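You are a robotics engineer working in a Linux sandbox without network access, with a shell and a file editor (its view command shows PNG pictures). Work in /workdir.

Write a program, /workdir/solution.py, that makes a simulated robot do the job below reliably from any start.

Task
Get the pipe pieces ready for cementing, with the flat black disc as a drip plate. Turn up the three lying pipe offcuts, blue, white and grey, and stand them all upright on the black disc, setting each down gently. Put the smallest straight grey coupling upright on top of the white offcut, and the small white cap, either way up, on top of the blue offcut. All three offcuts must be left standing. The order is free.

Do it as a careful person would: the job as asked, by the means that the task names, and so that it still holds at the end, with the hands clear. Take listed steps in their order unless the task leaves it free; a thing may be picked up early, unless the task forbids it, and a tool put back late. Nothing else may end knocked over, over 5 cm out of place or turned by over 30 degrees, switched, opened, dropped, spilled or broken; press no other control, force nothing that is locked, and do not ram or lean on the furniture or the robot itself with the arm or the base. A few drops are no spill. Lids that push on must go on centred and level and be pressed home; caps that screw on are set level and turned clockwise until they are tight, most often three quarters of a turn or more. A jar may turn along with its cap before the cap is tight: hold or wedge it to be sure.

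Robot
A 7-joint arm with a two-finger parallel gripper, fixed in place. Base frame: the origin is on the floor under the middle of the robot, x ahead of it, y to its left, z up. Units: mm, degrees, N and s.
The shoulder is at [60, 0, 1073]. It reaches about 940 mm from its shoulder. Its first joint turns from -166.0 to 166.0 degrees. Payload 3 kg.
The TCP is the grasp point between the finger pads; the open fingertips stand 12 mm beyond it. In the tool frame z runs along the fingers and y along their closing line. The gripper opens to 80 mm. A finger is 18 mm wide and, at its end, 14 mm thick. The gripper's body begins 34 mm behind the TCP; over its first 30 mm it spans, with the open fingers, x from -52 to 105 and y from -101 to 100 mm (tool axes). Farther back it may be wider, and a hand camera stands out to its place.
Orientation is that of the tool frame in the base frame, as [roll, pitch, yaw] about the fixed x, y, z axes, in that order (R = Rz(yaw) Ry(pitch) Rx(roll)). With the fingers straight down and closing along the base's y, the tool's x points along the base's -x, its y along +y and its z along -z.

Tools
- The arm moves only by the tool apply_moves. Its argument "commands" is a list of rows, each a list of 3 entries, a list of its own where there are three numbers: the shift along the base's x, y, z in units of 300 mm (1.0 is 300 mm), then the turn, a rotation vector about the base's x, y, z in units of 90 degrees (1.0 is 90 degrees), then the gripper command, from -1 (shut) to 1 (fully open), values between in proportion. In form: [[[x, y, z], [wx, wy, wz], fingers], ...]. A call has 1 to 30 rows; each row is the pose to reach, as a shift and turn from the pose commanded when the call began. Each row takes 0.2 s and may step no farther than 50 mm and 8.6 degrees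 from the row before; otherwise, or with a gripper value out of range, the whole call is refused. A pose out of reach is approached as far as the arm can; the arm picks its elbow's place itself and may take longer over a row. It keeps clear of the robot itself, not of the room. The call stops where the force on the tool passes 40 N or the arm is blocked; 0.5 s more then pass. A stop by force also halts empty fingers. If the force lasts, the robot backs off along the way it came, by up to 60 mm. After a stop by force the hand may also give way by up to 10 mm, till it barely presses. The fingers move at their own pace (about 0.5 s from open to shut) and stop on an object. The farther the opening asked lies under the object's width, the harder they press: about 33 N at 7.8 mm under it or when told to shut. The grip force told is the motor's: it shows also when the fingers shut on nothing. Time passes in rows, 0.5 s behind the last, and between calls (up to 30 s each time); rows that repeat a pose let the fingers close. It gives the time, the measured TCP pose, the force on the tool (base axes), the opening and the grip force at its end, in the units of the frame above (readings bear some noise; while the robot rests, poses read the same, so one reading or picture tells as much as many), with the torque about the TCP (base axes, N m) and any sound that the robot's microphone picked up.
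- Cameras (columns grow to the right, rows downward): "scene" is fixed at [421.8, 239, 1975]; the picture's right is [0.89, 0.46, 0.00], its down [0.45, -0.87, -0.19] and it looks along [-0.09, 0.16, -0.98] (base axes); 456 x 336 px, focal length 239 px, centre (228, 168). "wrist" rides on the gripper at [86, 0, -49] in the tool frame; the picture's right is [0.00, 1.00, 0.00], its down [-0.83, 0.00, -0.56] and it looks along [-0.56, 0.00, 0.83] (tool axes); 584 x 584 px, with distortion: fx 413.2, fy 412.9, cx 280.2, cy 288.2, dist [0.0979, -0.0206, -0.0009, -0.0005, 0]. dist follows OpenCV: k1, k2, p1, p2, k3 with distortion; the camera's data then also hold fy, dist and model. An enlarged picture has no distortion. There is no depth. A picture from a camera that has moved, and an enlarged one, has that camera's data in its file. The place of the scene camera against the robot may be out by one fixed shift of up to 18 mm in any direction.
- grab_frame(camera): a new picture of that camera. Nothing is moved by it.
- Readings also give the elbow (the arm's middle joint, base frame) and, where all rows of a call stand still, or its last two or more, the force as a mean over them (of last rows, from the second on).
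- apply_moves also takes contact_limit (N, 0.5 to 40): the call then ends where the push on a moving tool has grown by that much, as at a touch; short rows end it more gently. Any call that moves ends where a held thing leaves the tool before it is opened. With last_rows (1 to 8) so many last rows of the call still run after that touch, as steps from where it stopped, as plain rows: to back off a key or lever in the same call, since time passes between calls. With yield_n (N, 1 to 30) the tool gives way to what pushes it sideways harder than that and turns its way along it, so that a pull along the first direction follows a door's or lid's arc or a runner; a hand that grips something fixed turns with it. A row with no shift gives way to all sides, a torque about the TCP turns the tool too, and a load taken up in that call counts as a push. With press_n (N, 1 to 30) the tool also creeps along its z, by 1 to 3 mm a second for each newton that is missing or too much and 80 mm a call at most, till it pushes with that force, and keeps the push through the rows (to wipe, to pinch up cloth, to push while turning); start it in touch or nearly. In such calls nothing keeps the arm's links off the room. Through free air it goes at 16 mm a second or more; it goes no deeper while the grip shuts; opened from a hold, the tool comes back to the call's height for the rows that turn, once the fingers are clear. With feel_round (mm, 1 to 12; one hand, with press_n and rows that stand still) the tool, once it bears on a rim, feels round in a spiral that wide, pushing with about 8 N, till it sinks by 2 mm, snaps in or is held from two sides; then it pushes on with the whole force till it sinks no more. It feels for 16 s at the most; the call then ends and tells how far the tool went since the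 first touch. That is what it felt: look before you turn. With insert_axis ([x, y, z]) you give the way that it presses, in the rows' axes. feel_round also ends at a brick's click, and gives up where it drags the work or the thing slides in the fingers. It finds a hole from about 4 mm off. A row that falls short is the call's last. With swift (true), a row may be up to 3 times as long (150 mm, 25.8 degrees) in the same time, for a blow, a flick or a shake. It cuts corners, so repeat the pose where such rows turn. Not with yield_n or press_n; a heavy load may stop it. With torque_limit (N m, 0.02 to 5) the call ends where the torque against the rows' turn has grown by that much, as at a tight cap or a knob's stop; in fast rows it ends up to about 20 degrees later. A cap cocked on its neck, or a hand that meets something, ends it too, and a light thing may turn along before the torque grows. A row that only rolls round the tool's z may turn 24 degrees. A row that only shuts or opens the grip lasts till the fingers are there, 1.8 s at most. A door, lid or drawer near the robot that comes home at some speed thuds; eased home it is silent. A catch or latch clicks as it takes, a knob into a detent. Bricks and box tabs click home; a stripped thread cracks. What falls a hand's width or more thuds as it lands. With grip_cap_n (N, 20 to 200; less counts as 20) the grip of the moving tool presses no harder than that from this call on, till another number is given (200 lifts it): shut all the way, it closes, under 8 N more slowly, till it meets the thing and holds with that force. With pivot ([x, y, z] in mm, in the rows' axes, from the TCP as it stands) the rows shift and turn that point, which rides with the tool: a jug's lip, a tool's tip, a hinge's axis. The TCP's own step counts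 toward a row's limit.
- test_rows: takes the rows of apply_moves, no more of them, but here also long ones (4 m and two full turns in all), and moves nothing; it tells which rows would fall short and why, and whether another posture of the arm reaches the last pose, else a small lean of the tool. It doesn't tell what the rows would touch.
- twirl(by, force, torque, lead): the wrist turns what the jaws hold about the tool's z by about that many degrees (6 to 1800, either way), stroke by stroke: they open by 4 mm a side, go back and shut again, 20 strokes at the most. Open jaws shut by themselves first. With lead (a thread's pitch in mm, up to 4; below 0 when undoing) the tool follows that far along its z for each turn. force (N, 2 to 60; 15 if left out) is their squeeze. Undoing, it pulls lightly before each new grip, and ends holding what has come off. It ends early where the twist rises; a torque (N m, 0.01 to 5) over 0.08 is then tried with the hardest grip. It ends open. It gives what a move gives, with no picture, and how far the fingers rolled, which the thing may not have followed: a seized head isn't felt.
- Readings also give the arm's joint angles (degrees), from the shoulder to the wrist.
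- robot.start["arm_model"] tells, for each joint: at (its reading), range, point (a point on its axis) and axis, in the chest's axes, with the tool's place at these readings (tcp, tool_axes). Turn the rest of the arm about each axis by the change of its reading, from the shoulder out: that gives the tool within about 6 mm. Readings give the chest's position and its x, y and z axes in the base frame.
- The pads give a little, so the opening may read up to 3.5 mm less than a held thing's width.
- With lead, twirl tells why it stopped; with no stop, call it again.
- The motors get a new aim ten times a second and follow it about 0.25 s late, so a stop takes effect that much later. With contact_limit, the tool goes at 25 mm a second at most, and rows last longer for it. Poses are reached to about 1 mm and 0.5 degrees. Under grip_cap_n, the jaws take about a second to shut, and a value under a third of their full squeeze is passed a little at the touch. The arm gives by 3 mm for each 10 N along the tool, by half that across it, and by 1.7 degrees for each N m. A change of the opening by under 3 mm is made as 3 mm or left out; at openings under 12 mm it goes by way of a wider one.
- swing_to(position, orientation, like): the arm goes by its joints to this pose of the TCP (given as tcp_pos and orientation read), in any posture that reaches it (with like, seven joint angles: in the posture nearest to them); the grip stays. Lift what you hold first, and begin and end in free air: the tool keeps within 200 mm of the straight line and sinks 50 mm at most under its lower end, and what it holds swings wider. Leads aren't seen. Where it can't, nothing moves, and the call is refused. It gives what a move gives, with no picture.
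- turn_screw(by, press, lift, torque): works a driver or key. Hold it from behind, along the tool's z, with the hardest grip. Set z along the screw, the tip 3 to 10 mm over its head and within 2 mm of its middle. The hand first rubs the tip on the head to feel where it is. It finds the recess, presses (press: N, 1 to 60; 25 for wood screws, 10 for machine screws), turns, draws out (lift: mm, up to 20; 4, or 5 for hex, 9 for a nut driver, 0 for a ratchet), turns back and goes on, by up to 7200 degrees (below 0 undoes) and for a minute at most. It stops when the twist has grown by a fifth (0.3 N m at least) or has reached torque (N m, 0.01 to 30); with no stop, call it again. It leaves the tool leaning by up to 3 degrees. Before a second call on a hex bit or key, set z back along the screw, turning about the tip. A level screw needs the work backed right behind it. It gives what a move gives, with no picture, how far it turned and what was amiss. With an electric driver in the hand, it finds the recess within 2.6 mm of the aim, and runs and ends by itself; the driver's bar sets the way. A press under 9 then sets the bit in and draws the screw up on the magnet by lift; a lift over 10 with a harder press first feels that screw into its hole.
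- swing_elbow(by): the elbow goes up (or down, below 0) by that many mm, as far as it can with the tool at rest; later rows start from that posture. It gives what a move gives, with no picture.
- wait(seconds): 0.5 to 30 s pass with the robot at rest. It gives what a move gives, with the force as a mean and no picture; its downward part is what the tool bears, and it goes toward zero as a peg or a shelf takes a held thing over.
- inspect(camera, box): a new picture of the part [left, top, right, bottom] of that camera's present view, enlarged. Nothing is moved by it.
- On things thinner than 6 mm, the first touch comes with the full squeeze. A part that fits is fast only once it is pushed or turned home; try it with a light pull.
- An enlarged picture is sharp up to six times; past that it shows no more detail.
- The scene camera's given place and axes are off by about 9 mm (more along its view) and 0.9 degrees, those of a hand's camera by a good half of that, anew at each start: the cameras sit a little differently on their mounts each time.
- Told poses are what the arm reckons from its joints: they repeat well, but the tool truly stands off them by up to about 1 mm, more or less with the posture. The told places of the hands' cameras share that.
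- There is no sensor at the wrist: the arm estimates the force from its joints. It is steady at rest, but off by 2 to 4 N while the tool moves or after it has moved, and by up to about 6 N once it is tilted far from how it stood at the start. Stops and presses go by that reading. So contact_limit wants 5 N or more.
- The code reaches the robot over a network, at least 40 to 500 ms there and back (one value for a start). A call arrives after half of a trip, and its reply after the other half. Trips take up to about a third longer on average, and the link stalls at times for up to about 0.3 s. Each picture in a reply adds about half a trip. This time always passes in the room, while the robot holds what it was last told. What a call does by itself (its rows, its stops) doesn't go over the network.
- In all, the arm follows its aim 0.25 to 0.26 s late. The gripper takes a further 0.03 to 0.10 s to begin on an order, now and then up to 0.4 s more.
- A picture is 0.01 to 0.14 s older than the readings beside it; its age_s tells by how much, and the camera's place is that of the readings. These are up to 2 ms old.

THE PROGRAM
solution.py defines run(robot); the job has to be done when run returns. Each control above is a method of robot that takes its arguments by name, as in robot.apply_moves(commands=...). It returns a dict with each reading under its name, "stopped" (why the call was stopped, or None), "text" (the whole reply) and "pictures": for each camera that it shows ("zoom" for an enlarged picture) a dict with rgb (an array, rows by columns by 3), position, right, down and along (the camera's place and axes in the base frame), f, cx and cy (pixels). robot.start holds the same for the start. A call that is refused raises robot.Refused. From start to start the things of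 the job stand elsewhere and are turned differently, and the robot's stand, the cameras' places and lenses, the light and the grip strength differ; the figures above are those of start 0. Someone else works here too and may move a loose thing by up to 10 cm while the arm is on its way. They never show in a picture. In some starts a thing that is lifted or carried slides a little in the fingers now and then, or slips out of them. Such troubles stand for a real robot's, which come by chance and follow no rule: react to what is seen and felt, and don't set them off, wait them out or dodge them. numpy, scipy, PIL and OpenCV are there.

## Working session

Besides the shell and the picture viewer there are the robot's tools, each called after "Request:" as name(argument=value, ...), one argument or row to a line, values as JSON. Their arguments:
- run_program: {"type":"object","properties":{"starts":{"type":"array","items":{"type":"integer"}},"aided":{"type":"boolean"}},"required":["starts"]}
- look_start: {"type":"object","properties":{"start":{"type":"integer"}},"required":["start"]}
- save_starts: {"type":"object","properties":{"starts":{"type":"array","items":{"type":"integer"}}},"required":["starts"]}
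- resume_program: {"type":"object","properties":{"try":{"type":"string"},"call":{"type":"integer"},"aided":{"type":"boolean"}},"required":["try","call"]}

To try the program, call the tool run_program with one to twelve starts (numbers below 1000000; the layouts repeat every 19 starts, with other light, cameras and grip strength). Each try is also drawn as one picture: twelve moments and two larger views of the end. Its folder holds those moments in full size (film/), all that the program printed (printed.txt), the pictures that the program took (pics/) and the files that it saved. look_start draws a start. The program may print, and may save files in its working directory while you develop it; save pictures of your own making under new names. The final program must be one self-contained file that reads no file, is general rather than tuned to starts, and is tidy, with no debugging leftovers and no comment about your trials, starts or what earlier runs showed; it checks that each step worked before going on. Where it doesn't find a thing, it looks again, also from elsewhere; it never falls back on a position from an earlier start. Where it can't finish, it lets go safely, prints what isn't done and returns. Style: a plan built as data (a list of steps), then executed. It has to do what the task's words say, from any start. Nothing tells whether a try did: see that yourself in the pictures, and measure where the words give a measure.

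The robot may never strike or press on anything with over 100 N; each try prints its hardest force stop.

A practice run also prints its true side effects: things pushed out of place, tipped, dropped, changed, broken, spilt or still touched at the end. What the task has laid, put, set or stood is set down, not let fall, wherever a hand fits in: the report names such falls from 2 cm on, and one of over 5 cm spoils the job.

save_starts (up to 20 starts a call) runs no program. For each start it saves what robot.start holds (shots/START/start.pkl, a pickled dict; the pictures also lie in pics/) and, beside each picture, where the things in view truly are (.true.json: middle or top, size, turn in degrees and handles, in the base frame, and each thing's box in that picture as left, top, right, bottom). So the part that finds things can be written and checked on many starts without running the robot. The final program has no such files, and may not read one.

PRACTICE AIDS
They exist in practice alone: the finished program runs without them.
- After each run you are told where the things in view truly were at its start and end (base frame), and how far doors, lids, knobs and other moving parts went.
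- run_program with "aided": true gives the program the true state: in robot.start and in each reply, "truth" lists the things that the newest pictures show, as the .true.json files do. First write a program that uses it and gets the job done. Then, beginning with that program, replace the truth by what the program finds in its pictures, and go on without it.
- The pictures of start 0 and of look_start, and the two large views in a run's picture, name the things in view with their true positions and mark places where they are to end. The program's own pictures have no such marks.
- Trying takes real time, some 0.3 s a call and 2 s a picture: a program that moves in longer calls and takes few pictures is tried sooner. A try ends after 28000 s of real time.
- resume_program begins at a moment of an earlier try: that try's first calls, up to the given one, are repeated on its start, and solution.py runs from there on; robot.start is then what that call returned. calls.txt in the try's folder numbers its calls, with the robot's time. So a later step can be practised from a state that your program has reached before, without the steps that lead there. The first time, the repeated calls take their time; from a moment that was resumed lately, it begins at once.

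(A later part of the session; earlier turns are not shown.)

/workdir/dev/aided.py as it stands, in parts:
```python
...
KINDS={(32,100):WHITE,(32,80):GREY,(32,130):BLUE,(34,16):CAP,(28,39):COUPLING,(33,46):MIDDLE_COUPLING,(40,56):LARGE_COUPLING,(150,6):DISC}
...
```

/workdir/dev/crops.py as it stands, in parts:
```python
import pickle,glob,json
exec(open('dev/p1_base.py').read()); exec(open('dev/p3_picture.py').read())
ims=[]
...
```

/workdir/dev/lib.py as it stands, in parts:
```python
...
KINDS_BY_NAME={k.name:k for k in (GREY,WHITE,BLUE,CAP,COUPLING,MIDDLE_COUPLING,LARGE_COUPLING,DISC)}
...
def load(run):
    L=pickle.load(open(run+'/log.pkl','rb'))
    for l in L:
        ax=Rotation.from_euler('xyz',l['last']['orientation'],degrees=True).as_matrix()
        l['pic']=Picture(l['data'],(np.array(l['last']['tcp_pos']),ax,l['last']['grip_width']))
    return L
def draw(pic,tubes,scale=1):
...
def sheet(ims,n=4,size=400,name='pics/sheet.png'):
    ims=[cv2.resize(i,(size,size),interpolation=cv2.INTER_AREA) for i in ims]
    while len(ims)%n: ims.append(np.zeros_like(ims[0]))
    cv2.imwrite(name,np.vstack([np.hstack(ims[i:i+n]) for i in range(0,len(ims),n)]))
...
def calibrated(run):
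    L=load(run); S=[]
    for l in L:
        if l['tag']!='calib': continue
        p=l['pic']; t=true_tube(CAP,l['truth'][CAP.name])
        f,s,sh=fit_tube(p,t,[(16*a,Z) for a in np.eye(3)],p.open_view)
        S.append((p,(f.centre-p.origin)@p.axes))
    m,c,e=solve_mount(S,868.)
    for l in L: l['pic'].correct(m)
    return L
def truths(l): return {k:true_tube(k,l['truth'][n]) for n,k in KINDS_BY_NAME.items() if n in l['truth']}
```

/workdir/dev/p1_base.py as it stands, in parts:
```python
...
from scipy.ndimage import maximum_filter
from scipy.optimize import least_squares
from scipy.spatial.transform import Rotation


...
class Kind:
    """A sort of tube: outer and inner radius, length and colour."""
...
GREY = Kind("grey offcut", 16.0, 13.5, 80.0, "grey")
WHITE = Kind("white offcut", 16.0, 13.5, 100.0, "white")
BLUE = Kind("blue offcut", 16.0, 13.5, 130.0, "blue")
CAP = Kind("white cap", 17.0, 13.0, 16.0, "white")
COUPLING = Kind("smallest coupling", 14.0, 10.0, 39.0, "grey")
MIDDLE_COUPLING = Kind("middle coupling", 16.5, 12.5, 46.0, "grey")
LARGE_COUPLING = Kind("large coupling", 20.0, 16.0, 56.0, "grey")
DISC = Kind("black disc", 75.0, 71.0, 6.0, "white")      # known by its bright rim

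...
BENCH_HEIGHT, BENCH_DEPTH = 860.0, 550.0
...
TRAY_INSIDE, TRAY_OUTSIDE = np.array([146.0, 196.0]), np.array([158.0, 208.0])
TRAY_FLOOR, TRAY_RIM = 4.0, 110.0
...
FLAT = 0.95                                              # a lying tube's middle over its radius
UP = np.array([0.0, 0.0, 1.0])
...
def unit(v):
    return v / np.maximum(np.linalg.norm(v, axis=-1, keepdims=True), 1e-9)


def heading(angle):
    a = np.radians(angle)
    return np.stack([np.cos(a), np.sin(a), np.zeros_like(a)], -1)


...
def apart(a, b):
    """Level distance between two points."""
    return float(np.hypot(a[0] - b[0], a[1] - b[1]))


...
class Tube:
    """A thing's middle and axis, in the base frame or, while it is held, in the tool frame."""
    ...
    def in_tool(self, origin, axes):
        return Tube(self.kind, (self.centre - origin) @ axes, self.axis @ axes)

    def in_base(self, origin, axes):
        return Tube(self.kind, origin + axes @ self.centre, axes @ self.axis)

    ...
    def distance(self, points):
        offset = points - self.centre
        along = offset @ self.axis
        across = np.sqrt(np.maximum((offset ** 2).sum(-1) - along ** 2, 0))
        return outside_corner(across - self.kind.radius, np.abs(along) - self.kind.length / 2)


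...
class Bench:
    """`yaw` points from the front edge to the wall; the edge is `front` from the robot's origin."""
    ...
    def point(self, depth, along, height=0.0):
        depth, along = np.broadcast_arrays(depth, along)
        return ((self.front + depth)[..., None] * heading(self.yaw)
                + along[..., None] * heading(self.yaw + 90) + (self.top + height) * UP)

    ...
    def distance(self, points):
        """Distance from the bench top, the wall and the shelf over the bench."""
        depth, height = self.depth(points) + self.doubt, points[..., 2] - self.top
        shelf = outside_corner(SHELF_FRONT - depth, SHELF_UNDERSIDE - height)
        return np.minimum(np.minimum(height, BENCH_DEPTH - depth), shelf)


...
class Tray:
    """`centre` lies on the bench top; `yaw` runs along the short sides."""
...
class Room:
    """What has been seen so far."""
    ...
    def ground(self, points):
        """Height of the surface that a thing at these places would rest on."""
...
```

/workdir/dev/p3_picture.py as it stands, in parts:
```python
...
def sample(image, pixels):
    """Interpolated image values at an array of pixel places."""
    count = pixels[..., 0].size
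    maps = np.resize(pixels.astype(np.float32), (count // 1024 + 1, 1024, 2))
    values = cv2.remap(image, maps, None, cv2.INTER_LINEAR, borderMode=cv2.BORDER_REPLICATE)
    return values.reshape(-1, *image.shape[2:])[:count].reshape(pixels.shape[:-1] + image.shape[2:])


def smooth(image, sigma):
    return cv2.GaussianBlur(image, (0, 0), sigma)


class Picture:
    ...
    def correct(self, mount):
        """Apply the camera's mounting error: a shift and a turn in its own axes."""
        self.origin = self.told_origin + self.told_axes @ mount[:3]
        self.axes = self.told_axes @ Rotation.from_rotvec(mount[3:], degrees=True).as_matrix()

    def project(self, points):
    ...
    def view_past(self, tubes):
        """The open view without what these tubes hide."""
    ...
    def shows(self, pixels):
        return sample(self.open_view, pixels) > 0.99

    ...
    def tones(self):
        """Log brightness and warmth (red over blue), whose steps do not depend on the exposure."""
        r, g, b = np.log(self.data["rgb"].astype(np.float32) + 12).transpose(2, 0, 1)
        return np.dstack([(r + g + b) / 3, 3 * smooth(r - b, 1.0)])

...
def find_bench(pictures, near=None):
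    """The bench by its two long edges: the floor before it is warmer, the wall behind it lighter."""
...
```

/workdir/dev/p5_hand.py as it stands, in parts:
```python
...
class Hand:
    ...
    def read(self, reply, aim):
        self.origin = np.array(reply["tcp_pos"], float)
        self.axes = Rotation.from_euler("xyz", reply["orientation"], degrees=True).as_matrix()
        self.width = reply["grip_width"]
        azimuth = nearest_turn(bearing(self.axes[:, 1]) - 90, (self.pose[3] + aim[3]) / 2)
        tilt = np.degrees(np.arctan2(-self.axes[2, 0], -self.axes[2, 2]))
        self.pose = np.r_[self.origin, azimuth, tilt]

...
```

```bash
cd /workdir; python - <<'EOF'
p='dev/p1_base.py'; s=open(p).read()
s=s.replace('DISC = Kind("black disc", 75.0, 71.0, 6.0, "white")      # known by its bright rim','DISC = Kind("black disc", 80.0, 75.5, 7.0, "white")      # known by its bright rim\nKINDS = (DISC, BLUE, WHITE, GREY, CAP, LARGE_COUPLING, MIDDLE_COUPLING, COUPLING)')
s=s.replace("from scipy.optimize import least_squares\n","from scipy.optimize import least_squares\nfrom scipy.signal import fftconvolve\n")
open(p,'w').write(s)
EOF
cat > dev/p4_vision.py <<'EOF'
# --------------------------------------------------------------------------- fitting models to edges

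STILL = np.zeros(3)


@dataclass(frozen=True)
class Fit:
    """How well edges bear a tube out (0 to 1), overall and at its weaker end, and its share in view."""
    tube: Tube
    support: float
    ends: float
    share: float

    @property
    def good(self):
        return self.support > 0.42 and self.share > 0.3 and (self.tube.upright or self.ends > 0.33)


def outline(kind, centres, axes, eye):
    """Pieces of the edges that tubes show to the eye: their middles, and the way along each."""
    radius, half = 0.988 * kind.radius, kind.length / 2
    along = ((eye - centres) * axes).sum(-1, keepdims=True)
    axes, along = axes * np.where(along < 0, -1, 1), np.abs(along)
    across = eye - centres - along * axes + 1e-3
    limb = np.arccos(np.minimum(radius / np.linalg.norm(across, axis=-1, keepdims=True), 1))
    count = 24 if kind.radius < 50 else 72
    circle, spread = np.linspace(-np.pi, np.pi, count, endpoint=False), np.linspace(-0.9, 0.9, 10)
    open_end, step = along > half, 2 * np.pi / count
    parts = [  # height, radius, angle from the eye's side, length round the tube and length along it
        (half, radius, circle, radius * step * (open_end | (np.abs(circle) < limb)), 0.0),
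        (half, 0.988 * kind.bore, circle, kind.bore * step * open_end, 0.0),
        (-half, radius, limb * spread, radius * limb / 5, 0.0),
        (half * spread, radius, limb, 0.0, half / 5 * (limb > 0)),
        (half * spread, radius, -limb, 0.0, half / 5 * (limb > 0)),
    ]
    parts = [np.broadcast_arrays(*part, limb)[:5] for part in parts]
    height, out, angle, round_it, along_it = np.concatenate(parts, axis=-1)[..., None]
    axes, front = axes[:, None], unit(across)[:, None]
    side, cos, sin = np.cross(axes, front), np.cos(angle), np.sin(angle)
    return (centres[:, None] + height * axes + out * (cos * front + sin * side),
            round_it * (cos * side - sin * front) + along_it * axes)


def edge_support(picture, points, ways, blur, view):
    """For each piece, how clear an edge runs along it, and its share of the whole if it is in view."""
    pixels = picture.project(points)
    run = picture.project(points + 0.1 * ways) - pixels
    length = np.linalg.norm(run, axis=-1)
    right, down = (run / (length[..., None] + 1e-9)).transpose(2, 0, 1)[..., None]
    slopes = sample(picture.slopes(blur), pixels)
    crossing = np.linalg.norm(slopes[..., :2] * down - slopes[..., 2:] * right, axis=-1)
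    running = np.linalg.norm(slopes[..., :2] * right + slopes[..., 2:] * down, axis=-1)
    share = length / (length.sum(1, keepdims=True) + 1e-9) * sample(view, pixels)
    return crossing / (crossing + 2 * running + 0.12), share


def evidence(support, share):
    """What is hidden counts as much as a chance edge would."""
    return ((support - 0.25) * share).sum(1)


def best_fit(judge, count):
    """The `count` numbers in -1..1 that judge(tries, blur) rates highest, bred from the best of many."""
    random = np.random.default_rng(0)
    tries = random.uniform(-1, 1, (150 * count ** 2, count))
    tries[::4] *= 0.25
    for blur in (3.0, 3.0, 2.0, 2.0, 1.4, 1.4, 1.0, 1.0, 1.0):
        best = tries[np.argsort(-judge(tries, blur))[:24]]
        a, b, c = best[random.integers(24, size=(3, 60 * count))]
        tries = np.clip(np.vstack([best, a + random.uniform(0.2, 1.0, (len(a), 1)) * (b - c)]), -1, 1)
    return best[:1]


def fit_tube(picture, guess, moves, view, doubt=0.0):
    """Fit a tube to the edges. Each move is a largest (shift, turn), and costs `doubt` in full."""
    moves = np.array([np.r_[shift, turn] for shift, turn in moves])

    def moved(amounts):
        change = amounts @ moves
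        return guess.centre + change[:, :3], Rotation.from_rotvec(change[:, 3:], degrees=True).apply(guess.axis)

    def pieces(amounts, blur):
        return edge_support(picture, *outline(guess.kind, *moved(amounts), picture.origin), blur, view)

    best = best_fit(lambda tries, blur: evidence(*pieces(tries, blur)) - doubt * np.abs(tries).sum(1), len(moves))
    (centre,), (axis,) = moved(best)
    (support,), (share,) = pieces(best, 1.0)
    whole, *ends = (support[part] @ share[part] / share[part].sum() if share[part].sum() > 0.02 else np.nan
                    for part in (slice(None), slice(-30), slice(-30, -20)))
    return Fit(Tube(guess.kind, centre, axis), whole, np.nanmin([1.0, *ends]), share.sum())


def refit(picture, tube, reach, view):
    """Fit a tube that rests within `reach` of where it was."""
    moves = [(reach * heading(0.0), STILL), (reach * heading(90.0), STILL)]
    return fit_tube(picture, tube, moves + [(STILL, 8 * UP)] * (not tube.upright), view)


def fit_load(picture, held):
    """Fit the held thing, which may have slid along itself or swung round the pads."""
    origin, axes, _ = picture.hand
    tube, closing = held.in_base(origin, axes), axes[:, 1]
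    swing = (np.radians(25) * np.cross(closing, tube.centre - origin), 25 * closing)
    shifts = (min(25, tube.kind.length / 2) * tube.axis, 7 * np.cross(closing, tube.axis), 2 * closing)
    fit = fit_tube(picture, tube, [swing] + [(shift, STILL) for shift in shifts], picture.open_view, 0.01)
    return replace(fit, tube=fit.tube.in_tool(origin, axes))


def solve_mount(sightings, height):
    """The camera's mounting error and a thing's middle, from (picture, middle in camera axes) pairs."""
    def errors(x):
        rows = [x[:3] / 8, x[3:6] / 0.5, (x[8:] - height) / 2]
        for picture, seen in sightings:
            picture.correct(x[:6])
            ray, off = unit(seen), (x[6:] - picture.origin) @ picture.axes - seen
            rows += [np.cross(ray, off) / 0.3, [ray @ off / (0.006 * seen[2])]]
        return np.concatenate(rows)

    picture, seen = sightings[0]
    fit = least_squares(errors, np.r_[np.zeros(6), picture.origin + picture.axes @ seen])
    return fit.x[:6], fit.x[6:], np.abs(errors(fit.x)[7:]).max()


# --------------------------------------------------------------------------- searching the bench

def edge_map(views, area, step):
    """Edges seen on a level grid, as complex numbers whose angle is twice the edge's direction."""
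    total, count = 0.0, 0.0
    for picture, view in views:
        pixels = picture.project(area)
        down, across = np.gradient(smooth(sample(picture.tones, pixels), 1.0), axis=(0, 1))
        way, seen = across - 1j * down, sample(view, pixels)
        total = total + seen * (way ** 2).sum(-1) / ((np.abs(way) ** 2).sum(-1) + 0.002 * step)
        count = count + seen
    return total / np.maximum(count, 1), count > 0


def circle_line(radius):
    points = radius * np.exp(2j * np.pi * np.arange(0, 1, 0.1 / radius))
    return points, 1j * points / radius


def box_line(half):
    corners = np.array([1, -1, -1, 1, 1]) * half[0] + 1j * np.array([1, 1, -1, -1, 1]) * half[1]
    points = np.concatenate([np.linspace(a, b, 2 * int(max(half)), endpoint=False)
                             for a, b in zip(corners, corners[1:])])
    ways = np.roll(points, -1) - points
    return points, ways / np.abs(ways)


def match_lines(views, room, height, lines, turns, step, count):
    """The `count` best (place, direction) matches of level lines at this height over the ground."""
    bench = room.bench
    area = bench.point(np.arange(-20.0, BENCH_DEPTH, step)[:, None], np.arange(-850.0, 850, step))
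    coarse = area[::8, ::8] + height * UP
    seen = np.flatnonzero(np.any([picture.shows(picture.project(coarse)) for picture, _ in views], axis=(0, 1)))
    if len(seen) < 2:
        return []
    area = area[:, 8 * seen[0]:8 * seen[-1]]
    area[..., 2] = room.ground(area) + height
    edges, _ = edge_map(views, area, step)
    points, ways = map(np.concatenate, zip(*lines))
    size, scores = int(np.abs(points).max() / step) + 2, []
    for turn in np.exp(1j * np.radians(turns)):
        cells = np.round(size * (1 + 1j) - points * turn / step)
        kernel = np.zeros((2 * size + 1, 2 * size + 1), np.complex64)
        np.add.at(kernel, (cells.real.astype(int), cells.imag.astype(int)), np.conj(ways * turn) ** 2 / len(ways))
        scores.append(fftconvolve(edges, kernel, mode="same").real)
    best = np.max(scores, axis=0)
    peaks = np.argwhere((best == maximum_filter(best, int(24 / step))) & (best > 0.15))
    peaks = peaks[np.argsort(-best[tuple(peaks.T)])[:count]]
    return [(area[i, j], bench.yaw + turns[np.argmax([score[i, j] for score in scores])]) for i, j in peaks]


def search(picture, kind, room, view):
    """Fits of the thing wherever the picture hints at it, standing or lying."""
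    views, guesses = [(picture, view)], []
    rings = [circle_line(kind.radius), circle_line(kind.bore)]
    for top, _ in match_lines(views, room, kind.length, rings, [0.0], 1.2, 3):
        guesses.append(Tube(kind, top - UP * kind.length / 2, UP))
    if kind != DISC:
        box = [box_line((kind.length / 2, kind.radius))]
        for centre, turn in match_lines(views, room, FLAT * kind.radius, box, np.arange(0.0, 180, 6), 2.5, 3):
            guesses.append(Tube(kind, centre, heading(turn)))
    return [refit(picture, guess, 5 if guess.upright else 10, view) for guess in guesses]


def find_tray(pictures, room):
    """The tray by the two edges of its rim, or None."""
    lines = [box_line(TRAY_INSIDE), box_line(TRAY_OUTSIDE)]
    views = [(picture, picture.open_view) for picture in pictures]
    points, ways = (np.concatenate(part)[::12] for part in zip(*lines))
    for centre, yaw in match_lines(views, Room(room.bench), TRAY_RIM, lines, np.arange(0.0, 180, 2.5), 3.0, 1):
        def judge(tries, blur):
            ahead, left = (heading(yaw + 3 * tries[:, 2] + turn)[:, None] for turn in (0, 90))
            places, runs = (part.real[:, None] * ahead + part.imag[:, None] * left for part in (points, ways))
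            places = places + (centre + tries * (8, 8, 0))[:, None]
            return sum(evidence(*edge_support(picture, places, runs, 1.5 * blur, view)) for picture, view in views)

        best = best_fit(judge, 3)
        print("tray evidence", judge(best, 1.0))
        return Tray(centre + best[0] * (8, 8, 0) - TRAY_RIM * UP, yaw + 3 * best[0, 2])
EOF
cat > dev/t_search.py <<'EOF'
exec(open('dev/lib.py').read())
cal=sys.argv[1]=='cal'
for run in sys.argv[2:]:
    L=calibrated(run) if cal else load(run); print(run)
    S=[l for l in L if l['tag']=='survey']; P=[l['pic'] for l in S]
    tr=S[-1]['truth']['tray']; yaw=(tr['yaw']-3+180)%360; yaw=yaw-360*(yaw>180)
    b=find_bench(P,Bench(yaw,np.array(tr['centre'])@heading(yaw)-240)); room=Room(b)
    t0=time.time(); room.tray=find_tray(P,room); print('  tray',room.tray.centre-tr['centre'],(room.tray.yaw-tr['yaw']+90)%180-90,round(time.time()-t0,1),'front err',b.front-(np.array(tr['centre'])@heading(yaw)-240))
    T=truths(S[-1])
    for i,p in enumerate(P):
        t0=time.time(); out=[]
        for k in KINDS:
            for f in search(p,k,room,p.open_view):
                ok=apart(f.tube.centre,T[k].centre)<15 and f.tube.upright==T[k].upright
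                if ok or (f.good and f.share>.6):
                    near=min(T,key=lambda q:T[q].distance(f.tube.centre))
                    out.append(f"    {'TRUE ' if ok else 'false'} {k.name:18s} up={int(f.tube.upright)} s={f.support:.2f} e={f.ends:.2f} sh={f.share:.2f} "+(f"err {f.tube.centre-T[k].centre}" if ok else f"near {near.name} {T[near].distance(f.tube.centre):.0f}"))
        print('  pic',i,round(time.time()-t0,1)); print('\n'.join(out))
EOF
python dev/t_search.py cal runs/010_start1 runs/009_start12
```

```text
Traceback (most recent call last):
  File "/workdir/dev/t_search.py", line 4, in <module>
    L=calibrated(run) if cal else load(run); print(run)
      ~~~~~~~~~~^^^^^
  File "<string>", line 34, in calibrated
TypeError: cannot unpack non-iterable Fit object
```

```bash
cd /workdir; sed -i 's/        f,s,sh=fit_tube(p,t,\[(16\*a,Z) for a in np.eye(3)\],p.open_view)/        f=fit_tube(p,t,[(16*a,Z) for a in np.eye(3)],p.open_view).tube/' dev/lib.py; python dev/t_search.py cal runs/010_start1 runs/009_start12
```

```text
runs/010_start1
tray evidence [0.36]
  tray [  1.16  -0.25 -55.  ] -0.017800492329001827 1.4 front err 8.0
  pic 0 4.1
    TRUE  black disc         up=1 s=0.74 e=0.66 sh=0.46 err [ 1.15 -1.01  0.5 ]
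    TRUE  blue offcut        up=0 s=0.82 e=0.68 sh=0.89 err [0.02 0.37 0.2 ]
    false white offcut       up=1 s=0.44 e=0.23 sh=1.00 near blue offcut 19
    false grey offcut        up=1 s=0.45 e=0.24 sh=1.00 near blue offcut 9
    TRUE  grey offcut        up=0 s=0.67 e=0.63 sh=1.00 err [ 0.61 -0.51  0.2 ]
    TRUE  white cap          up=1 s=0.59 e=0.52 sh=0.67 err [-0.32  0.92  0.  ]
    false white cap          up=1 s=0.46 e=0.43 sh=1.00 near blue offcut -9
    false large coupling     up=1 s=0.42 e=0.41 sh=1.00 near blue offcut -3
    false middle coupling    up=1 s=0.49 e=0.10 sh=0.72 near white cap 11
    false middle coupling    up=1 s=0.46 e=0.43 sh=1.00 near blue offcut -8
    false smallest coupling  up=1 s=0.44 e=0.41 sh=1.00 near blue offcut -9
  pic 1 4.2
    TRUE  black disc         up=1 s=0.79 e=0.79 sh=1.00 err [ 0.58 -1.3   0.5 ]
    false blue offcut        up=1 s=0.47 e=0.12 sh=1.00 near white cap 49
    false white offcut       up=1 s=0.51 e=0.19 sh=1.00 near white cap 34
    TRUE  white offcut       up=0 s=0.67 e=0.51 sh=1.00 err [ 0.86 -0.62  0.2 ]
    false grey offcut        up=1 s=0.61 e=0.28 sh=1.00 near white cap 24
    TRUE  grey offcut        up=0 s=0.67 e=0.60 sh=1.00 err [-0.58 -0.33  0.2 ]
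    TRUE  white cap          up=1 s=0.78 e=0.76 sh=1.00 err [ 0.29 -0.12  0.  ]
    false large coupling     up=1 s=0.48 e=0.30 sh=1.00 near white cap 12
    false large coupling     up=0 s=0.70 e=0.35 sh=0.80 near white offcut 92
    false middle coupling    up=1 s=0.72 e=0.42 sh=1.00 near white cap 7
    false smallest coupling  up=1 s=0.60 e=0.55 sh=1.00 near white cap 4
  pic 2 4.3
    TRUE  black disc         up=1 s=0.64 e=0.47 sh=1.00 err [ 1.73 -1.26  0.5 ]
    false blue offcut        up=1 s=0.57 e=0.45 sh=1.00 near large coupling 9
    false white offcut       up=1 s=0.57 e=0.53 sh=1.00 near large coupling -6
    false white offcut       up=0 s=0.61 e=0.39 sh=0.61 near middle coupling 201
    false grey offcut        up=1 s=0.55 e=0.52 sh=1.00 near large coupling -16
    TRUE  white cap          up=1 s=0.64 e=0.41 sh=1.00 err [-0.84  1.39  0.  ]
    false white cap          up=1 s=0.61 e=0.57 sh=1.00 near large coupling -8
    false white cap          up=0 s=0.43 e=0.37 sh=1.00 near large coupling 99
    TRUE  large coupling     up=1 s=0.72 e=0.63 sh=1.00 err [ 1.61 -0.04  0.  ]
    false large coupling     up=0 s=0.52 e=0.42 sh=1.00 near large coupling 130
    false middle coupling    up=1 s=0.55 e=0.29 sh=1.00 near white cap 17
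    false middle coupling    up=1 s=0.58 e=0.48 sh=1.00 near large coupling -18
    false middle coupling    up=0 s=0.55 e=0.42 sh=1.00 near large coupling 78
    false smallest coupling  up=1 s=0.46 e=0.17 sh=1.00 near white cap 8
    false smallest coupling  up=1 s=0.51 e=0.47 sh=1.00 near large coupling -18
    false smallest coupling  up=0 s=0.47 e=0.47 sh=1.00 near large coupling -13
  pic 3 4.2
    false blue offcut        up=1 s=0.52 e=0.17 sh=1.00 near large coupling 12
    false white offcut       up=1 s=0.54 e=0.23 sh=1.00 near large coupling -3
    false white offcut       up=1 s=0.42 e=0.18 sh=1.00 near middle coupling 4
    false grey offcut        up=1 s=0.56 e=0.40 sh=1.00 near large coupling -11
    false grey offcut        up=1 s=0.52 e=0.38 sh=1.00 near middle coupling -6
    false white cap          up=1 s=0.69 e=0.66 sh=1.00 near middle coupling -8
    false white cap          up=1 s=0.59 e=0.58 sh=1.00 near large coupling -4
    false white cap          up=1 s=0.48 e=0.31 sh=1.00 near smallest coupling -3
    TRUE  large coupling     up=1 s=0.68 e=0.53 sh=1.00 err [-0.4   0.63  0.  ]
    false large coupling     up=0 s=0.55 e=0.47 sh=1.00 near large coupling 127
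    false large coupling     up=0 s=0.49 e=0.48 sh=1.00 near large coupling 87
    TRUE  middle coupling    up=1 s=0.69 e=0.51 sh=1.00 err [-0.06  0.94  0.  ]
    false middle coupling    up=1 s=0.52 e=0.22 sh=1.00 near large coupling -17
    false middle coupling    up=1 s=0.48 e=0.46 sh=1.00 near smallest coupling -11
    false middle coupling    up=0 s=0.50 e=0.48 sh=1.00 near smallest coupling 81
    false middle coupling    up=0 s=0.55 e=0.51 sh=1.00 near large coupling 77
    TRUE  smallest coupling  up=1 s=0.69 e=0.64 sh=1.00 err [-0.46  1.1  -0.5 ]
    false smallest coupling  up=1 s=0.52 e=0.41 sh=1.00 near middle coupling -14
    false smallest coupling  up=1 s=0.48 e=0.39 sh=1.00 near large coupling -14
    false smallest coupling  up=0 s=0.45 e=0.42 sh=1.00 near large coupling -4
    false smallest coupling  up=0 s=0.44 e=0.39 sh=1.00 near large coupling 98
runs/009_start12
tray evidence [0.37]
  tray [ -0.74   0.28 -55.  ] -0.29530515748609787 1.2 front err 4.0
  pic 0 3.7
    TRUE  black disc         up=1 s=0.80 e=0.77 sh=1.00 err [ 0.4  -0.43  0.5 ]
    false blue offcut        up=1 s=0.44 e=0.23 sh=1.00 near blue offcut 34
    TRUE  blue offcut        up=0 s=0.83 e=0.69 sh=1.00 err [-0.38  1.22  0.2 ]
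    false blue offcut        up=0 s=0.49 e=0.53 sh=1.00 near grey offcut -14
    false white offcut       up=1 s=0.50 e=0.27 sh=1.00 near blue offcut 19
    false white offcut       up=1 s=0.43 e=0.19 sh=1.00 near blue offcut 20
    false grey offcut        up=1 s=0.52 e=0.28 sh=1.00 near blue offcut 9
    false grey offcut        up=1 s=0.44 e=0.22 sh=1.00 near blue offcut 9
    TRUE  grey offcut        up=0 s=0.66 e=0.63 sh=1.00 err [1.03 0.52 0.2 ]
    false white cap          up=1 s=0.47 e=0.30 sh=1.00 near blue offcut -5
    false white cap          up=1 s=0.47 e=0.44 sh=1.00 near blue offcut -9
    false large coupling     up=1 s=0.43 e=0.28 sh=1.00 near blue offcut -3
    false middle coupling    up=1 s=0.50 e=0.30 sh=1.00 near blue offcut -7
    false middle coupling    up=1 s=0.45 e=0.41 sh=1.00 near blue offcut -7
    false smallest coupling  up=1 s=0.47 e=0.27 sh=1.00 near blue offcut -11
    false smallest coupling  up=1 s=0.42 e=0.38 sh=1.00 near blue offcut -10
  pic 1 3.5
    TRUE  black disc         up=1 s=0.79 e=0.74 sh=1.00 err [-1.84 -0.01  0.5 ]
    false blue offcut        up=0 s=0.52 e=0.56 sh=1.00 near grey offcut -15
    TRUE  white offcut       up=0 s=0.70 e=0.56 sh=1.00 err [0.2  0.97 0.2 ]
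    TRUE  grey offcut        up=0 s=0.65 e=0.61 sh=1.00 err [-1.14  1.08  0.2 ]
    TRUE  white cap          up=1 s=0.68 e=0.45 sh=0.53 err [1.11 1.6  0.  ]
  pic 2 3.5
    false blue offcut        up=1 s=0.56 e=0.16 sh=1.00 near large coupling 14
    false white offcut       up=1 s=0.55 e=0.15 sh=1.00 near large coupling -3
    TRUE  white offcut       up=0 s=0.70 e=0.54 sh=1.00 err [-1.78  2.17  0.2 ]
    false grey offcut        up=1 s=0.57 e=0.32 sh=1.00 near large coupling -10
    false grey offcut        up=1 s=0.48 e=0.15 sh=1.00 near middle coupling 4
    false grey offcut        up=0 s=0.43 e=0.43 sh=1.00 near large coupling 102
    false white cap          up=1 s=0.63 e=0.28 sh=1.00 near middle coupling 3
    false white cap          up=1 s=0.58 e=0.58 sh=1.00 near large coupling -3
    false white cap          up=1 s=0.45 e=0.34 sh=1.00 near smallest coupling 1
    false white cap          up=0 s=0.43 e=0.36 sh=1.00 near large coupling 138
    TRUE  large coupling     up=1 s=0.70 e=0.58 sh=1.00 err [0.55 0.36 0.  ]
    false large coupling     up=0 s=0.56 e=0.41 sh=1.00 near large coupling 128
    TRUE  middle coupling    up=1 s=0.68 e=0.60 sh=1.00 err [1.43 0.66 0.  ]
    false middle coupling    up=1 s=0.53 e=0.34 sh=1.00 near large coupling -15
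    false middle coupling    up=1 s=0.44 e=0.36 sh=1.00 near smallest coupling -11
    false middle coupling    up=0 s=0.46 e=0.41 sh=1.00 near smallest coupling 78
    TRUE  smallest coupling  up=1 s=0.68 e=0.64 sh=1.00 err [ 1.18 -0.46 -0.5 ]
    false smallest coupling  up=1 s=0.47 e=0.36 sh=1.00 near middle coupling -12
    false smallest coupling  up=0 s=0.53 e=0.42 sh=1.00 near smallest coupling 75
  pic 3 3.4
    false blue offcut        up=1 s=0.56 e=0.18 sh=1.00 near large coupling 13
    false white offcut       up=1 s=0.53 e=0.22 sh=1.00 near large coupling -3
    false white offcut       up=1 s=0.44 e=0.17 sh=1.00 near middle coupling 5
    false white offcut       up=0 s=0.42 e=0.33 sh=1.00 near large coupling 103
    false grey offcut        up=1 s=0.56 e=0.41 sh=1.00 near large coupling -10
    false grey offcut        up=1 s=0.46 e=0.22 sh=1.00 near middle coupling -5
    false white cap          up=1 s=0.61 e=0.33 sh=1.00 near middle coupling -5
    false white cap          up=1 s=0.56 e=0.52 sh=1.00 near large coupling -6
    false white cap          up=1 s=0.48 e=0.36 sh=1.00 near smallest coupling -7
    false white cap          up=0 s=0.46 e=0.37 sh=1.00 near smallest coupling 68
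    TRUE  large coupling     up=1 s=0.68 e=0.56 sh=1.00 err [-1.52  1.34  0.  ]
    TRUE  middle coupling    up=1 s=0.64 e=0.52 sh=1.00 err [-0.96  1.49  0.  ]
    false middle coupling    up=1 s=0.50 e=0.25 sh=1.00 near large coupling -17
    false middle coupling    up=1 s=0.46 e=0.39 sh=1.00 near smallest coupling -11
    false middle coupling    up=0 s=0.53 e=0.43 sh=1.00 near large coupling 76
    TRUE  smallest coupling  up=1 s=0.65 e=0.39 sh=1.00 err [-1.07 -0.07 -0.5 ]
    false smallest coupling  up=1 s=0.45 e=0.29 sh=1.00 near middle coupling -13
    false smallest coupling  up=1 s=0.46 e=0.43 sh=1.00 near large coupling -16
    false smallest coupling  up=0 s=0.47 e=0.50 sh=1.00 near large coupling -3
```

```bash
cd /workdir; cat > dev/t_col.py <<'EOF'
exec(open('dev/lib.py').read())
import matplotlib; matplotlib.use('Agg'); import matplotlib.pyplot as plt
EOF
python dev/t_col.py; cat > dev/t_col.py <<'EOF'
exec(open('dev/lib.py').read())
rows=[]
for run in sys.argv[1:]:
    L=calibrated(run)
    bw=np.median([np.median(l['pic'].tones[:400],(0,1)) for l in L if l['tag']=='survey'],0); print(run,' bench',bw)
    for l in L:
        p=l['pic']; T=truths(l)
        for k,t in T.items():
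            if l['held'] and l['held'][0]==k.name or k==DISC: continue
            if np.linalg.norm(t.centre-p.origin)>520 or (t.centre-p.origin)@p.axes[:,2]<60: continue
            if np.degrees(np.arccos(unit(p.origin-t.top)[2]))>55: continue
            view=p.view_past([o for o in T.values() if o is not t and o.kind!=DISC and (k==DISC or np.linalg.norm(o.centre-p.origin)<np.linalg.norm(t.centre-p.origin))])
            f=refit(p,t,3,view)
            if f.share<.7 or f.support<.5: continue
            f=f.tube
            if t.upright: pts=f.top+(k.radius+k.bore)/2*heading(np.arange(0,360,15.))
            else: pts=np.linspace(f.foot,f.top,12)[1:-1]+unit(p.origin-f.centre)*k.radius*.9
            px=p.project(pts); m=sample(view,px)>.5
            if m.sum()<4: continue
            c=np.median(sample(p.tones,px)[m],0)
            rows.append((k.colour,c[0],c[0]-np.median(p.tones[:400,:,0]),c[1]-bw[1],c[1],k.name,l['tag'],run))
for col in ('white','grey','blue'):
    v=np.array([r[1:5] for r in rows if r[0]==col]); print(col,len(v)); print(np.percentile(v,[0,2,10,50,90,98,100],axis=0).T)
print(sorted([(round(float(r[1]),2),)+r[5:] for r in rows if r[0]=='white'])[:6]); print(sorted([(round(float(r[1]),2),)+r[5:] for r in rows if r[0]=='grey'])[-6:])
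EOF
python dev/t_col.py runs/009_start12 runs/010_start[0123] 2>&1 | grep -v Warn
```

```text
runs/009_start12  bench [4.49 0.51]
runs/010_start0  bench [4.13 0.39]
runs/010_start1  bench [4.21 0.38]
runs/010_start2  bench [4.17 0.78]
runs/010_start3  bench [4.44 0.6 ]
white 102
[[ 4.47  4.79  4.91  5.14  5.33  5.39  5.45]
 [ 0.04  0.31  0.45  0.63  0.84  0.92  1.12]
 [-0.29 -0.29 -0.24 -0.19 -0.11 -0.07 -0.04]
 [ 0.14  0.14  0.16  0.32  0.6   0.66  0.69]]
grey 119
[[ 3.83  4.02  4.14  4.47  4.71  4.82  4.85]
 [-0.39 -0.27 -0.07  0.2   0.6   0.69  0.87]
 [-0.73 -0.62 -0.55 -0.45 -0.34 -0.32 -0.29]
 [-0.33 -0.21 -0.1   0.05  0.29  0.38  0.46]]
blue 28
[[ 4.15  4.33  4.55  4.73  4.91  4.97  4.98]
 [-0.03 -0.02  0.05  0.17  0.33  0.36  0.39]
 [-3.82 -3.82 -3.79 -3.67 -3.32 -3.28 -3.24]
 [-3.4  -3.4  -3.34 -3.07 -2.92 -2.77 -2.69]]
[(4.47, 'white cap', 'place white cap', 'runs/010_start2'), (4.77, 'white cap', 'final', 'runs/010_start2'), (4.79, 'white offcut', 'pick white offcut', 'runs/010_start2'), (4.89, 'white cap', 'calib', 'runs/010_start2'), (4.89, 'white offcut', 'place smallest coupling', 'runs/010_start1'), (4.9, 'white cap', 'calib', 'runs/010_start2')]
[(4.79, 'grey offcut', 'place blue offcut', 'runs/010_start0'), (4.8, 'grey offcut', 'place blue offcut', 'runs/010_start0'), (4.81, 'grey offcut', 'place white cap', 'runs/010_start3'), (4.83, 'grey offcut', 'look grey offcut', 'runs/009_start12'), (4.83, 'grey offcut', 'pick grey offcut', 'runs/009_start12'), (4.85, 'grey offcut', 'survey', 'runs/009_start12')]Traceback (most recent call last):
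  File "/workdir/dev/t_col.py", line 2, in <module>
    import matplotlib; matplotlib.use('Agg'); import matplotlib.pyplot as plt
    ^^^^^^^^^^^^^^^^^
ModuleNotFoundError: No module named 'matplotlib'
```

```bash
cd /workdir; grep -n -A12 "TRUE white cap" runs/010_start1/moves.txt | sed -n '14,40p' | cut -c1-200; cat > dev/t_load.py <<'EOF'
exec(open('dev/lib.py').read())
rng=np.random.default_rng(1)
for run in sys.argv[1:]:
    L=calibrated(run); print(run)
    for i,l in enumerate(L):
        if not l['held']: continue
        p=l['pic']; k=KINDS_BY_NAME[l['held'][0]]; held=Tube(k,*l['held'][1:]); o,ax,_=p.hand; t=l['truth'][k.name]
        tc=(np.array(t['centre'])-o)@ax
        ang=lambda a: np.degrees(np.arctan2(a[0],a[2]))
        t0=time.time(); f=fit_load(p,held); dt=time.time()-t0
        R=Rotation.from_rotvec([0,rng.uniform(-15,15),0],degrees=True)
        off=Tube(k,R.apply(held.centre+held.axis*rng.uniform(-1,1)*min(15,k.length/4)+np.cross([0,1,0],held.axis)*rng.uniform(-4,4)),R.apply(held.axis))
        g=fit_load(p,off)
        print(f"  {i:2d} {k.name:18s} s={f.support:.2f} e={f.ends:.2f} sh={f.share:.2f} err {f.tube.centre-tc} dang {ang(f.tube.axis)-ang(held.axis):5.1f} truetilt {t['tilt']:3d} | off: s={g.support:.2f} d {g.tube.centre-f.tube.centre} {ang(g.tube.axis)-ang(f.tube.axis):5.1f}")
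print(dt)
EOF
python dev/t_load.py runs/010_start[012] 2>&1 | grep -v Warn
```

```text
--
111:   TRUE white cap [518.0, 403.0, 868.0] -21.0 0
112-     219.6 2 [522.8, 406.6, 1044.2] [-180.0, -22.1, -138.8] [1.3, 1.5, 2.5] 47.5 [-97.5, -43.2, 119.7, 78.7, 30.1, 100.1, -18.8]  [('mean force', [1.28, 1.5, 2.45])]
113-     221.0 3 [522.7, 406.7, 1059.2] [-180.0, -22.1, -138.8] [0.8, -1.1, 0.0] 47.5 [-97.8, -42.7, 119.2, 77.0, 29.8, 101.9, -18.6]  
114-     224.9 16 [520.0, 405.3, 1008.3] [179.7, -30.0, -48.4] [0.8, -0.2, 0.5] 47.5 [-80.6, -28.5, 122.9, 107.9, -7.5, 58.3, -82.2]  
115-     228.7 16 [518.0, 402.8, 958.6] [179.8, -38.2, 38.3] [-0.2, 1.3, -1.3] 47.5 [-126.0, -14.0, 162.2, 135.8, -29.2, -8.4, -149.7]  
116-     229.8 2 [518.1, 402.7, 958.6] [179.8, -38.2, 38.7] [1.0, 0.1, 0.4] 50.6 [-127.8, -13.9, 164.0, 135.7, -29.5, -8.4, -150.1]  [('mean force', [0.63, 0.36, -0.41])]
117-     231.4 4 [483.0, 374.4, 974.0] [-179.8, -37.9, 38.5] [2.0, 0.9, 0.1] 50.6 [-111.7, -6.4, 147.5, 144.2, -30.9, -8.8, -149.3]  
118-   TRUE white offcut [574.0, 495.0, 917.0] -32.0 178
119-   TRUE grey offcut [638.0, 501.0, 907.0] -49.0 178
120-   TRUE blue offcut [626.0, 438.0, 932.0] -53.0 178
121:   TRUE white cap [518.0, 403.0, 868.0] -21.0 0
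122-   TRUE smallest coupling [575.0, 495.0, 987.0] 156.0 2
123-   TRUE middle coupling [129.0, 681.0, 887.0] -121.0 0
124-   TRUE large coupling [220.0, 686.0, 892.0] -131.0 0
125-   TRUE black disc [617.0, 482.0, 863.0] 40.0 0
126-     234.0 2 [482.9, 374.5, 974.1] [-179.8, -37.9, 38.5] [1.7, 1.2, 0.1] 79.7 [-111.7, -6.4, 147.5, 144.2, -30.9, -8.7, -149.3]  [('mean force', [1.6, 1.21, 0.02])]
127-     235.7 4 [485.6, 374.3, 1039.1] [179.9, -34.3, 41.1] [0.3, -1.3, -0.4] 79.7 [-117.6, 4.1, 157.9, 142.3, -7.5, 7.2, -174.0]  
128:   TRUE white cap [518.0, 403.0, 868.0] -21.0 0
129-     238.4 2 [485.6, 374.4, 1039.0] [180.0, -34.4, 41.1] [0.2, -1.3, -0.4] 47.5 [-117.6, 4.0, 157.9, 142.3, -7.5, 7.1, -174.0]  [('mean force', [0.28, -1.32, -0.34])]
130-     242.2 5 [517.9, 403.1, 942.5] [179.7, -37.9, 41.5] [0.1, -1.2, 0.3] 47.5 [-13.5, 25.6, 48.3, 125.1, -94.3, 9.4, -104.7]  
131:   TRUE white cap [518.0, 403.0, 868.0] -21.0 0
132-     245.1 4 [518.3, 403.6, 923.7] [-179.7, -37.8, 41.1] [1.4, -0.1, -1.4] 47.5 [-12.1, 28.6, 47.0, 123.7, -100.2, 10.1, -100.0]  
133-     247.7 10 [517.7, 403.1, 877.1] [179.9, -38.3, 41.4] [1.6, -1.6, -1.1] 47.5 [-10.7, 36.0, 46.1, 120.9, -115.4, 13.9, -88.9]  
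134-     249.5 2 [517.6, 403.1, 877.2] [179.9, -38.2, 41.4] [1.6, -1.6, -1.1] 33.1 [-10.7, 36.0, 46.1, 121.0, -115.3, 13.9, -88.9]  [('mean force', [1.55, -1.55, -1.1])]
135-     250.9 4 [518.6, 402.8, 902.3] [179.9, -38.2, 41.4] [-0.2, -1.0, -0.1] 33.1 [-10.8, 31.7, 45.8, 122.2, -108.6, 11.5, -93.3]  
136-   LOAD true-believed [-0.4 -0.4 -0.2] 0 0.1
runs/010_start0
  10 grey offcut        s=0.68 e=0.63 sh=0.42 err [-0.41  0.04  0.71] dang   0.0 truetilt  90 | off: s=0.68 d [-0.1  0.  -0. ]   0.4
  11 grey offcut        s=0.54 e=0.48 sh=0.45 err [-0.82  1.06  2.7 ] dang  -1.2 truetilt 180 | off: s=0.54 d [-0.38 -0.06  0.16]   3.1
  12 grey offcut        s=0.51 e=0.32 sh=0.44 err [-1.23  0.96  2.09] dang  -0.6 truetilt 180 | off: s=0.51 d [-0.47 -0.06  0.79]   3.1
  16 white offcut       s=0.58 e=0.46 sh=0.48 err [-0.65 -0.2   0.09] dang  -0.6 truetilt  90 | off: s=0.58 d [-0.08 -0.01  0.  ]   0.2
  17 white offcut       s=0.60 e=0.51 sh=0.49 err [-0.92  0.29  0.83] dang   1.4 truetilt 179 | off: s=0.60 d [-0.33 -0.05  0.13]   1.0
  18 white offcut       s=0.58 e=0.72 sh=0.47 err [ 0.46  0.31 -0.17] dang  -2.0 truetilt 179 | off: s=0.58 d [ 0.35 -0.06 -0.29]  -0.7
  22 blue offcut        s=0.45 e=0.45 sh=0.79 err [-17.83   0.44  17.55] dang   1.9 truetilt  90 | off: s=0.43 d [ -4.61   0.02 -12.65] -12.0
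  23 blue offcut        s=0.47 e=0.47 sh=0.71 err [-16.21   1.85  14.58] dang   3.3 truetilt   4 | off: s=0.65 d [  4.19  -1.33 -16.82]  -9.4
  24 blue offcut        s=0.63 e=0.62 sh=0.42 err [-0.94  0.92 12.95] dang  11.3 truetilt   4 | off: s=0.63 d [-0.23 -0.01  0.14]  -0.0
  28 smallest coupling  s=0.59 e=0.60 sh=0.45 err [-0.73  0.17  0.71] dang   0.1 truetilt   0 | off: s=0.42 d [-5.53  0.97  6.17]  11.6
  29 smallest coupling  s=0.54 e=0.51 sh=0.84 err [-4.29  0.95  5.41] dang  12.4 truetilt   3 | off: s=0.54 d [ 0.46  0.07 -0.23]  -0.1
  30 smallest coupling  s=0.53 e=0.51 sh=0.85 err [-4.91  2.05  4.94] dang  12.2 truetilt   3 | off: s=0.53 d [-0.06  0.    0.05]   0.1
  34 white cap          s=0.53 e=0.46 sh=0.62 err [-0.8   0.73 -0.14] dang  -1.8 truetilt   0 | off: s=0.53 d [ 0.11  0.02 -0.06]   0.1
  35 white cap          s=0.54 e=0.48 sh=0.61 err [ 0.45 -0.49  0.35] dang  -2.0 truetilt   0 | off: s=0.54 d [-0.   -0.01  0.  ]  -0.1
  36 white cap          s=0.53 e=0.47 sh=0.62 err [ 0.74 -0.45  0.05] dang  -2.0 truetilt   0 | off: s=0.53 d [ 0.03 -0.01 -0.01]  -0.3
runs/010_start1
  10 grey offcut        s=0.58 e=0.20 sh=0.56 err [-1.38 -0.14  3.97] dang  -1.8 truetilt  90 | off: s=0.58 d [ 0.04  0.   -0.03]   0.1
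  11 grey offcut        s=0.54 e=0.23 sh=0.66 err [-3.32 -0.15  4.34] dang   4.2 truetilt 179 | off: s=0.54 d [-0.06  0.    0.08]  -0.0
  12 grey offcut        s=0.51 e=0.24 sh=0.68 err [-2.57 -0.61  4.72] dang   1.6 truetilt 180 | off: s=0.51 d [ 0.04  0.04 -0.06]  -0.1
  16 white offcut       s=0.73 e=0.70 sh=0.55 err [-0.61 -0.56  0.47] dang   0.1 truetilt  90 | off: s=0.73 d [-0.06  0.02  0.03]  -0.0
  17 white offcut       s=0.63 e=0.48 sh=0.58 err [-1.18 -0.37  2.21] dang   1.0 truetilt 179 | off: s=0.63 d [-0.18  0.06 -0.63]   0.8
  18 white offcut       s=0.57 e=0.66 sh=0.57 err [-1.67  0.18  0.11] dang   1.0 truetilt 180 | off: s=0.40 d [-0.93  2.02 11.95]  -5.1
  22 blue offcut        s=0.87 e=0.77 sh=0.66 err [-1.4  -0.08  0.77] dang   1.2 truetilt  90 | off: s=0.86 d [-0.28  0.11 -0.16]   0.7
  23 blue offcut        s=0.79 e=0.36 sh=0.75 err [-3.65  0.55  1.82] dang   3.9 truetilt 179 | off: s=0.72 d [0.14 0.04 5.95]  -0.3
  24 blue offcut        s=0.83 e=0.39 sh=0.70 err [-2.68 -0.55  2.83] dang   3.0 truetilt 179 | off: s=0.78 d [-0.7   0.23  0.89]   1.3
  28 smallest coupling  s=0.62 e=0.56 sh=0.70 err [-1.01 -0.24  0.68] dang  -0.0 truetilt   1 | off: s=0.62 d [-0.09  0.02  0.05]  -0.0
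  29 smallest coupling  s=0.68 e=0.69 sh=0.72 err [-1.34 -0.4   0.82] dang   0.2 truetilt   0 | off: s=0.69 d [ 0.03 -0.11 -0.03]  -0.1
  30 smallest coupling  s=0.71 e=0.69 sh=0.71 err [-0.83 -0.5   0.51] dang   0.3 truetilt   1 | off: s=0.71 d [ 0.04  0.02 -0.04]  -0.0
  36 white cap          s=0.48 e=0.47 sh=0.85 err [-0.45  0.03  1.09] dang  -1.2 truetilt   0 | off: s=0.48 d [ 0.03 -0.01 -0.03]  -0.1
  37 white cap          s=0.55 e=0.51 sh=0.85 err [-0.32 -0.64  0.44] dang  -1.6 truetilt   0 | off: s=0.55 d [-0.1  -0.    0.08]   0.0
  38 white cap          s=0.54 e=0.49 sh=0.85 err [-0.3  -0.64  0.8 ] dang  -1.7 truetilt   0 | off: s=0.54 d [-0.03 -0.01  0.01]   0.0
runs/010_start2
  10 grey offcut        s=0.65 e=0.61 sh=0.41 err [-0.79 -0.49  1.52] dang  -0.5 truetilt  90 | off: s=0.65 d [ 0.13  0.01 -0.18]  -0.4
  14 grey offcut        s=0.63 e=0.61 sh=0.45 err [-0.94  0.23  2.61] dang  -0.0 truetilt  90 | off: s=0.63 d [-0.19 -0.07  0.18]   1.0
  18 grey offcut        s=0.65 e=0.65 sh=0.42 err [-1.42  0.39  1.31] dang   0.3 truetilt  90 | off: s=0.65 d [ 0.02 -0.01 -0.01]   0.0
  19 grey offcut        s=0.52 e=0.45 sh=0.42 err [-0.94 -0.24  1.4 ] dang  -1.6 truetilt   0 | off: s=0.52 d [ 0.2  -0.05 -0.33]  -1.5
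  20 grey offcut        s=0.52 e=0.40 sh=0.43 err [-1.97 -0.09  3.31] dang   2.2 truetilt   1 | off: s=0.53 d [-0.02 -0.02  0.22]   2.2
  24 white offcut       s=0.75 e=0.68 sh=0.48 err [-0.67 -0.15  0.24] dang   0.0 truetilt  89 | off: s=0.75 d [ 0.11  0.   -0.06]  -0.3
  25 white offcut       s=0.56 e=0.23 sh=0.56 err [2.02 0.38 4.08] dang  -0.8 truetilt 180 | off: s=0.56 d [-0.   -0.03 -0.03]  -0.1
  26 white offcut       s=0.58 e=0.70 sh=0.49 err [-1.05  0.04 -0.37] dang   1.5 truetilt 180 | off: s=0.54 d [ 4.93 -0.02  5.72]  -2.4
  30 blue offcut        s=0.76 e=0.20 sh=0.72 err [11.58 -0.06 16.67] dang   0.2 truetilt  90 | off: s=0.74 d [ 8.99  0.07 10.12]  -2.4
  31 blue offcut        s=0.78 e=0.71 sh=0.67 err [-0.34  0.24  9.25] dang  -0.6 truetilt 180 | off: s=0.78 d [-0.04 -0.03  0.13]   0.1
  32 blue offcut        s=0.77 e=0.70 sh=0.67 err [-0.58  0.24  8.8 ] dang   1.3 truetilt 180 | off: s=0.77 d [-1.88 -0.17 -1.02]   1.6
  36 smallest coupling  s=0.51 e=0.43 sh=0.33 err [-1.63  0.02  2.71] dang   3.2 truetilt   0 | off: s=0.50 d [ 0.1   0.02 -0.03]   0.2
  37 smallest coupling  s=0.64 e=0.59 sh=0.38 err [-1.89 -0.56  1.75] dang  11.9 truetilt   0 | off: s=0.62 d [ 0.54  0.04 -0.37]   0.1
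  38 smallest coupling  s=0.68 e=0.56 sh=0.31 err [-0.49  0.28  0.51] dang  -0.6 truetilt   0 | off: s=0.66 d [-2.28 -0.12  2.19]  12.8
  45 white cap          s=0.47 e=0.39 sh=0.63 err [-2.24  0.52  2.3 ] dang  -2.7 truetilt   0 | off: s=0.47 d [ 0.12 -0.02 -0.04]   0.0
  46 white cap          s=0.53 e=0.48 sh=0.60 err [ 0.82 -0.55  0.24] dang  -2.9 truetilt   2 | off: s=0.53 d [ 0.06 -0.02 -0.04]  -0.1
  47 white cap          s=0.56 e=0.50 sh=0.60 err [0.34 0.21 0.46] dang  -3.0 truetilt   2 | off: s=0.56 d [-0.07 -0.02  0.04]   0.0
0.1527097225189209
```

```bash
cd /workdir; cat > dev/t_load2.py <<'EOF'
exec(open('dev/lib.py').read())
ims=[]
for run,idx in (('runs/010_start0',(22,24,29)),('runs/010_start1',(10,23)),('runs/010_start2',(30,31,37,46))):
    L=calibrated(run)
    for i in idx:
        l=L[i]; p=l['pic']; k=KINDS_BY_NAME[l['held'][0]]; held=Tube(k,*l['held'][1:]); o,ax,_=p.hand
        im=draw(p,[held.in_base(o,ax)],1); im[p.open_view==0,2]//=2; ims.append(im)
sheet(ims,3,584)
EOF
python dev/t_load2.py
```

```text
(no output)
```

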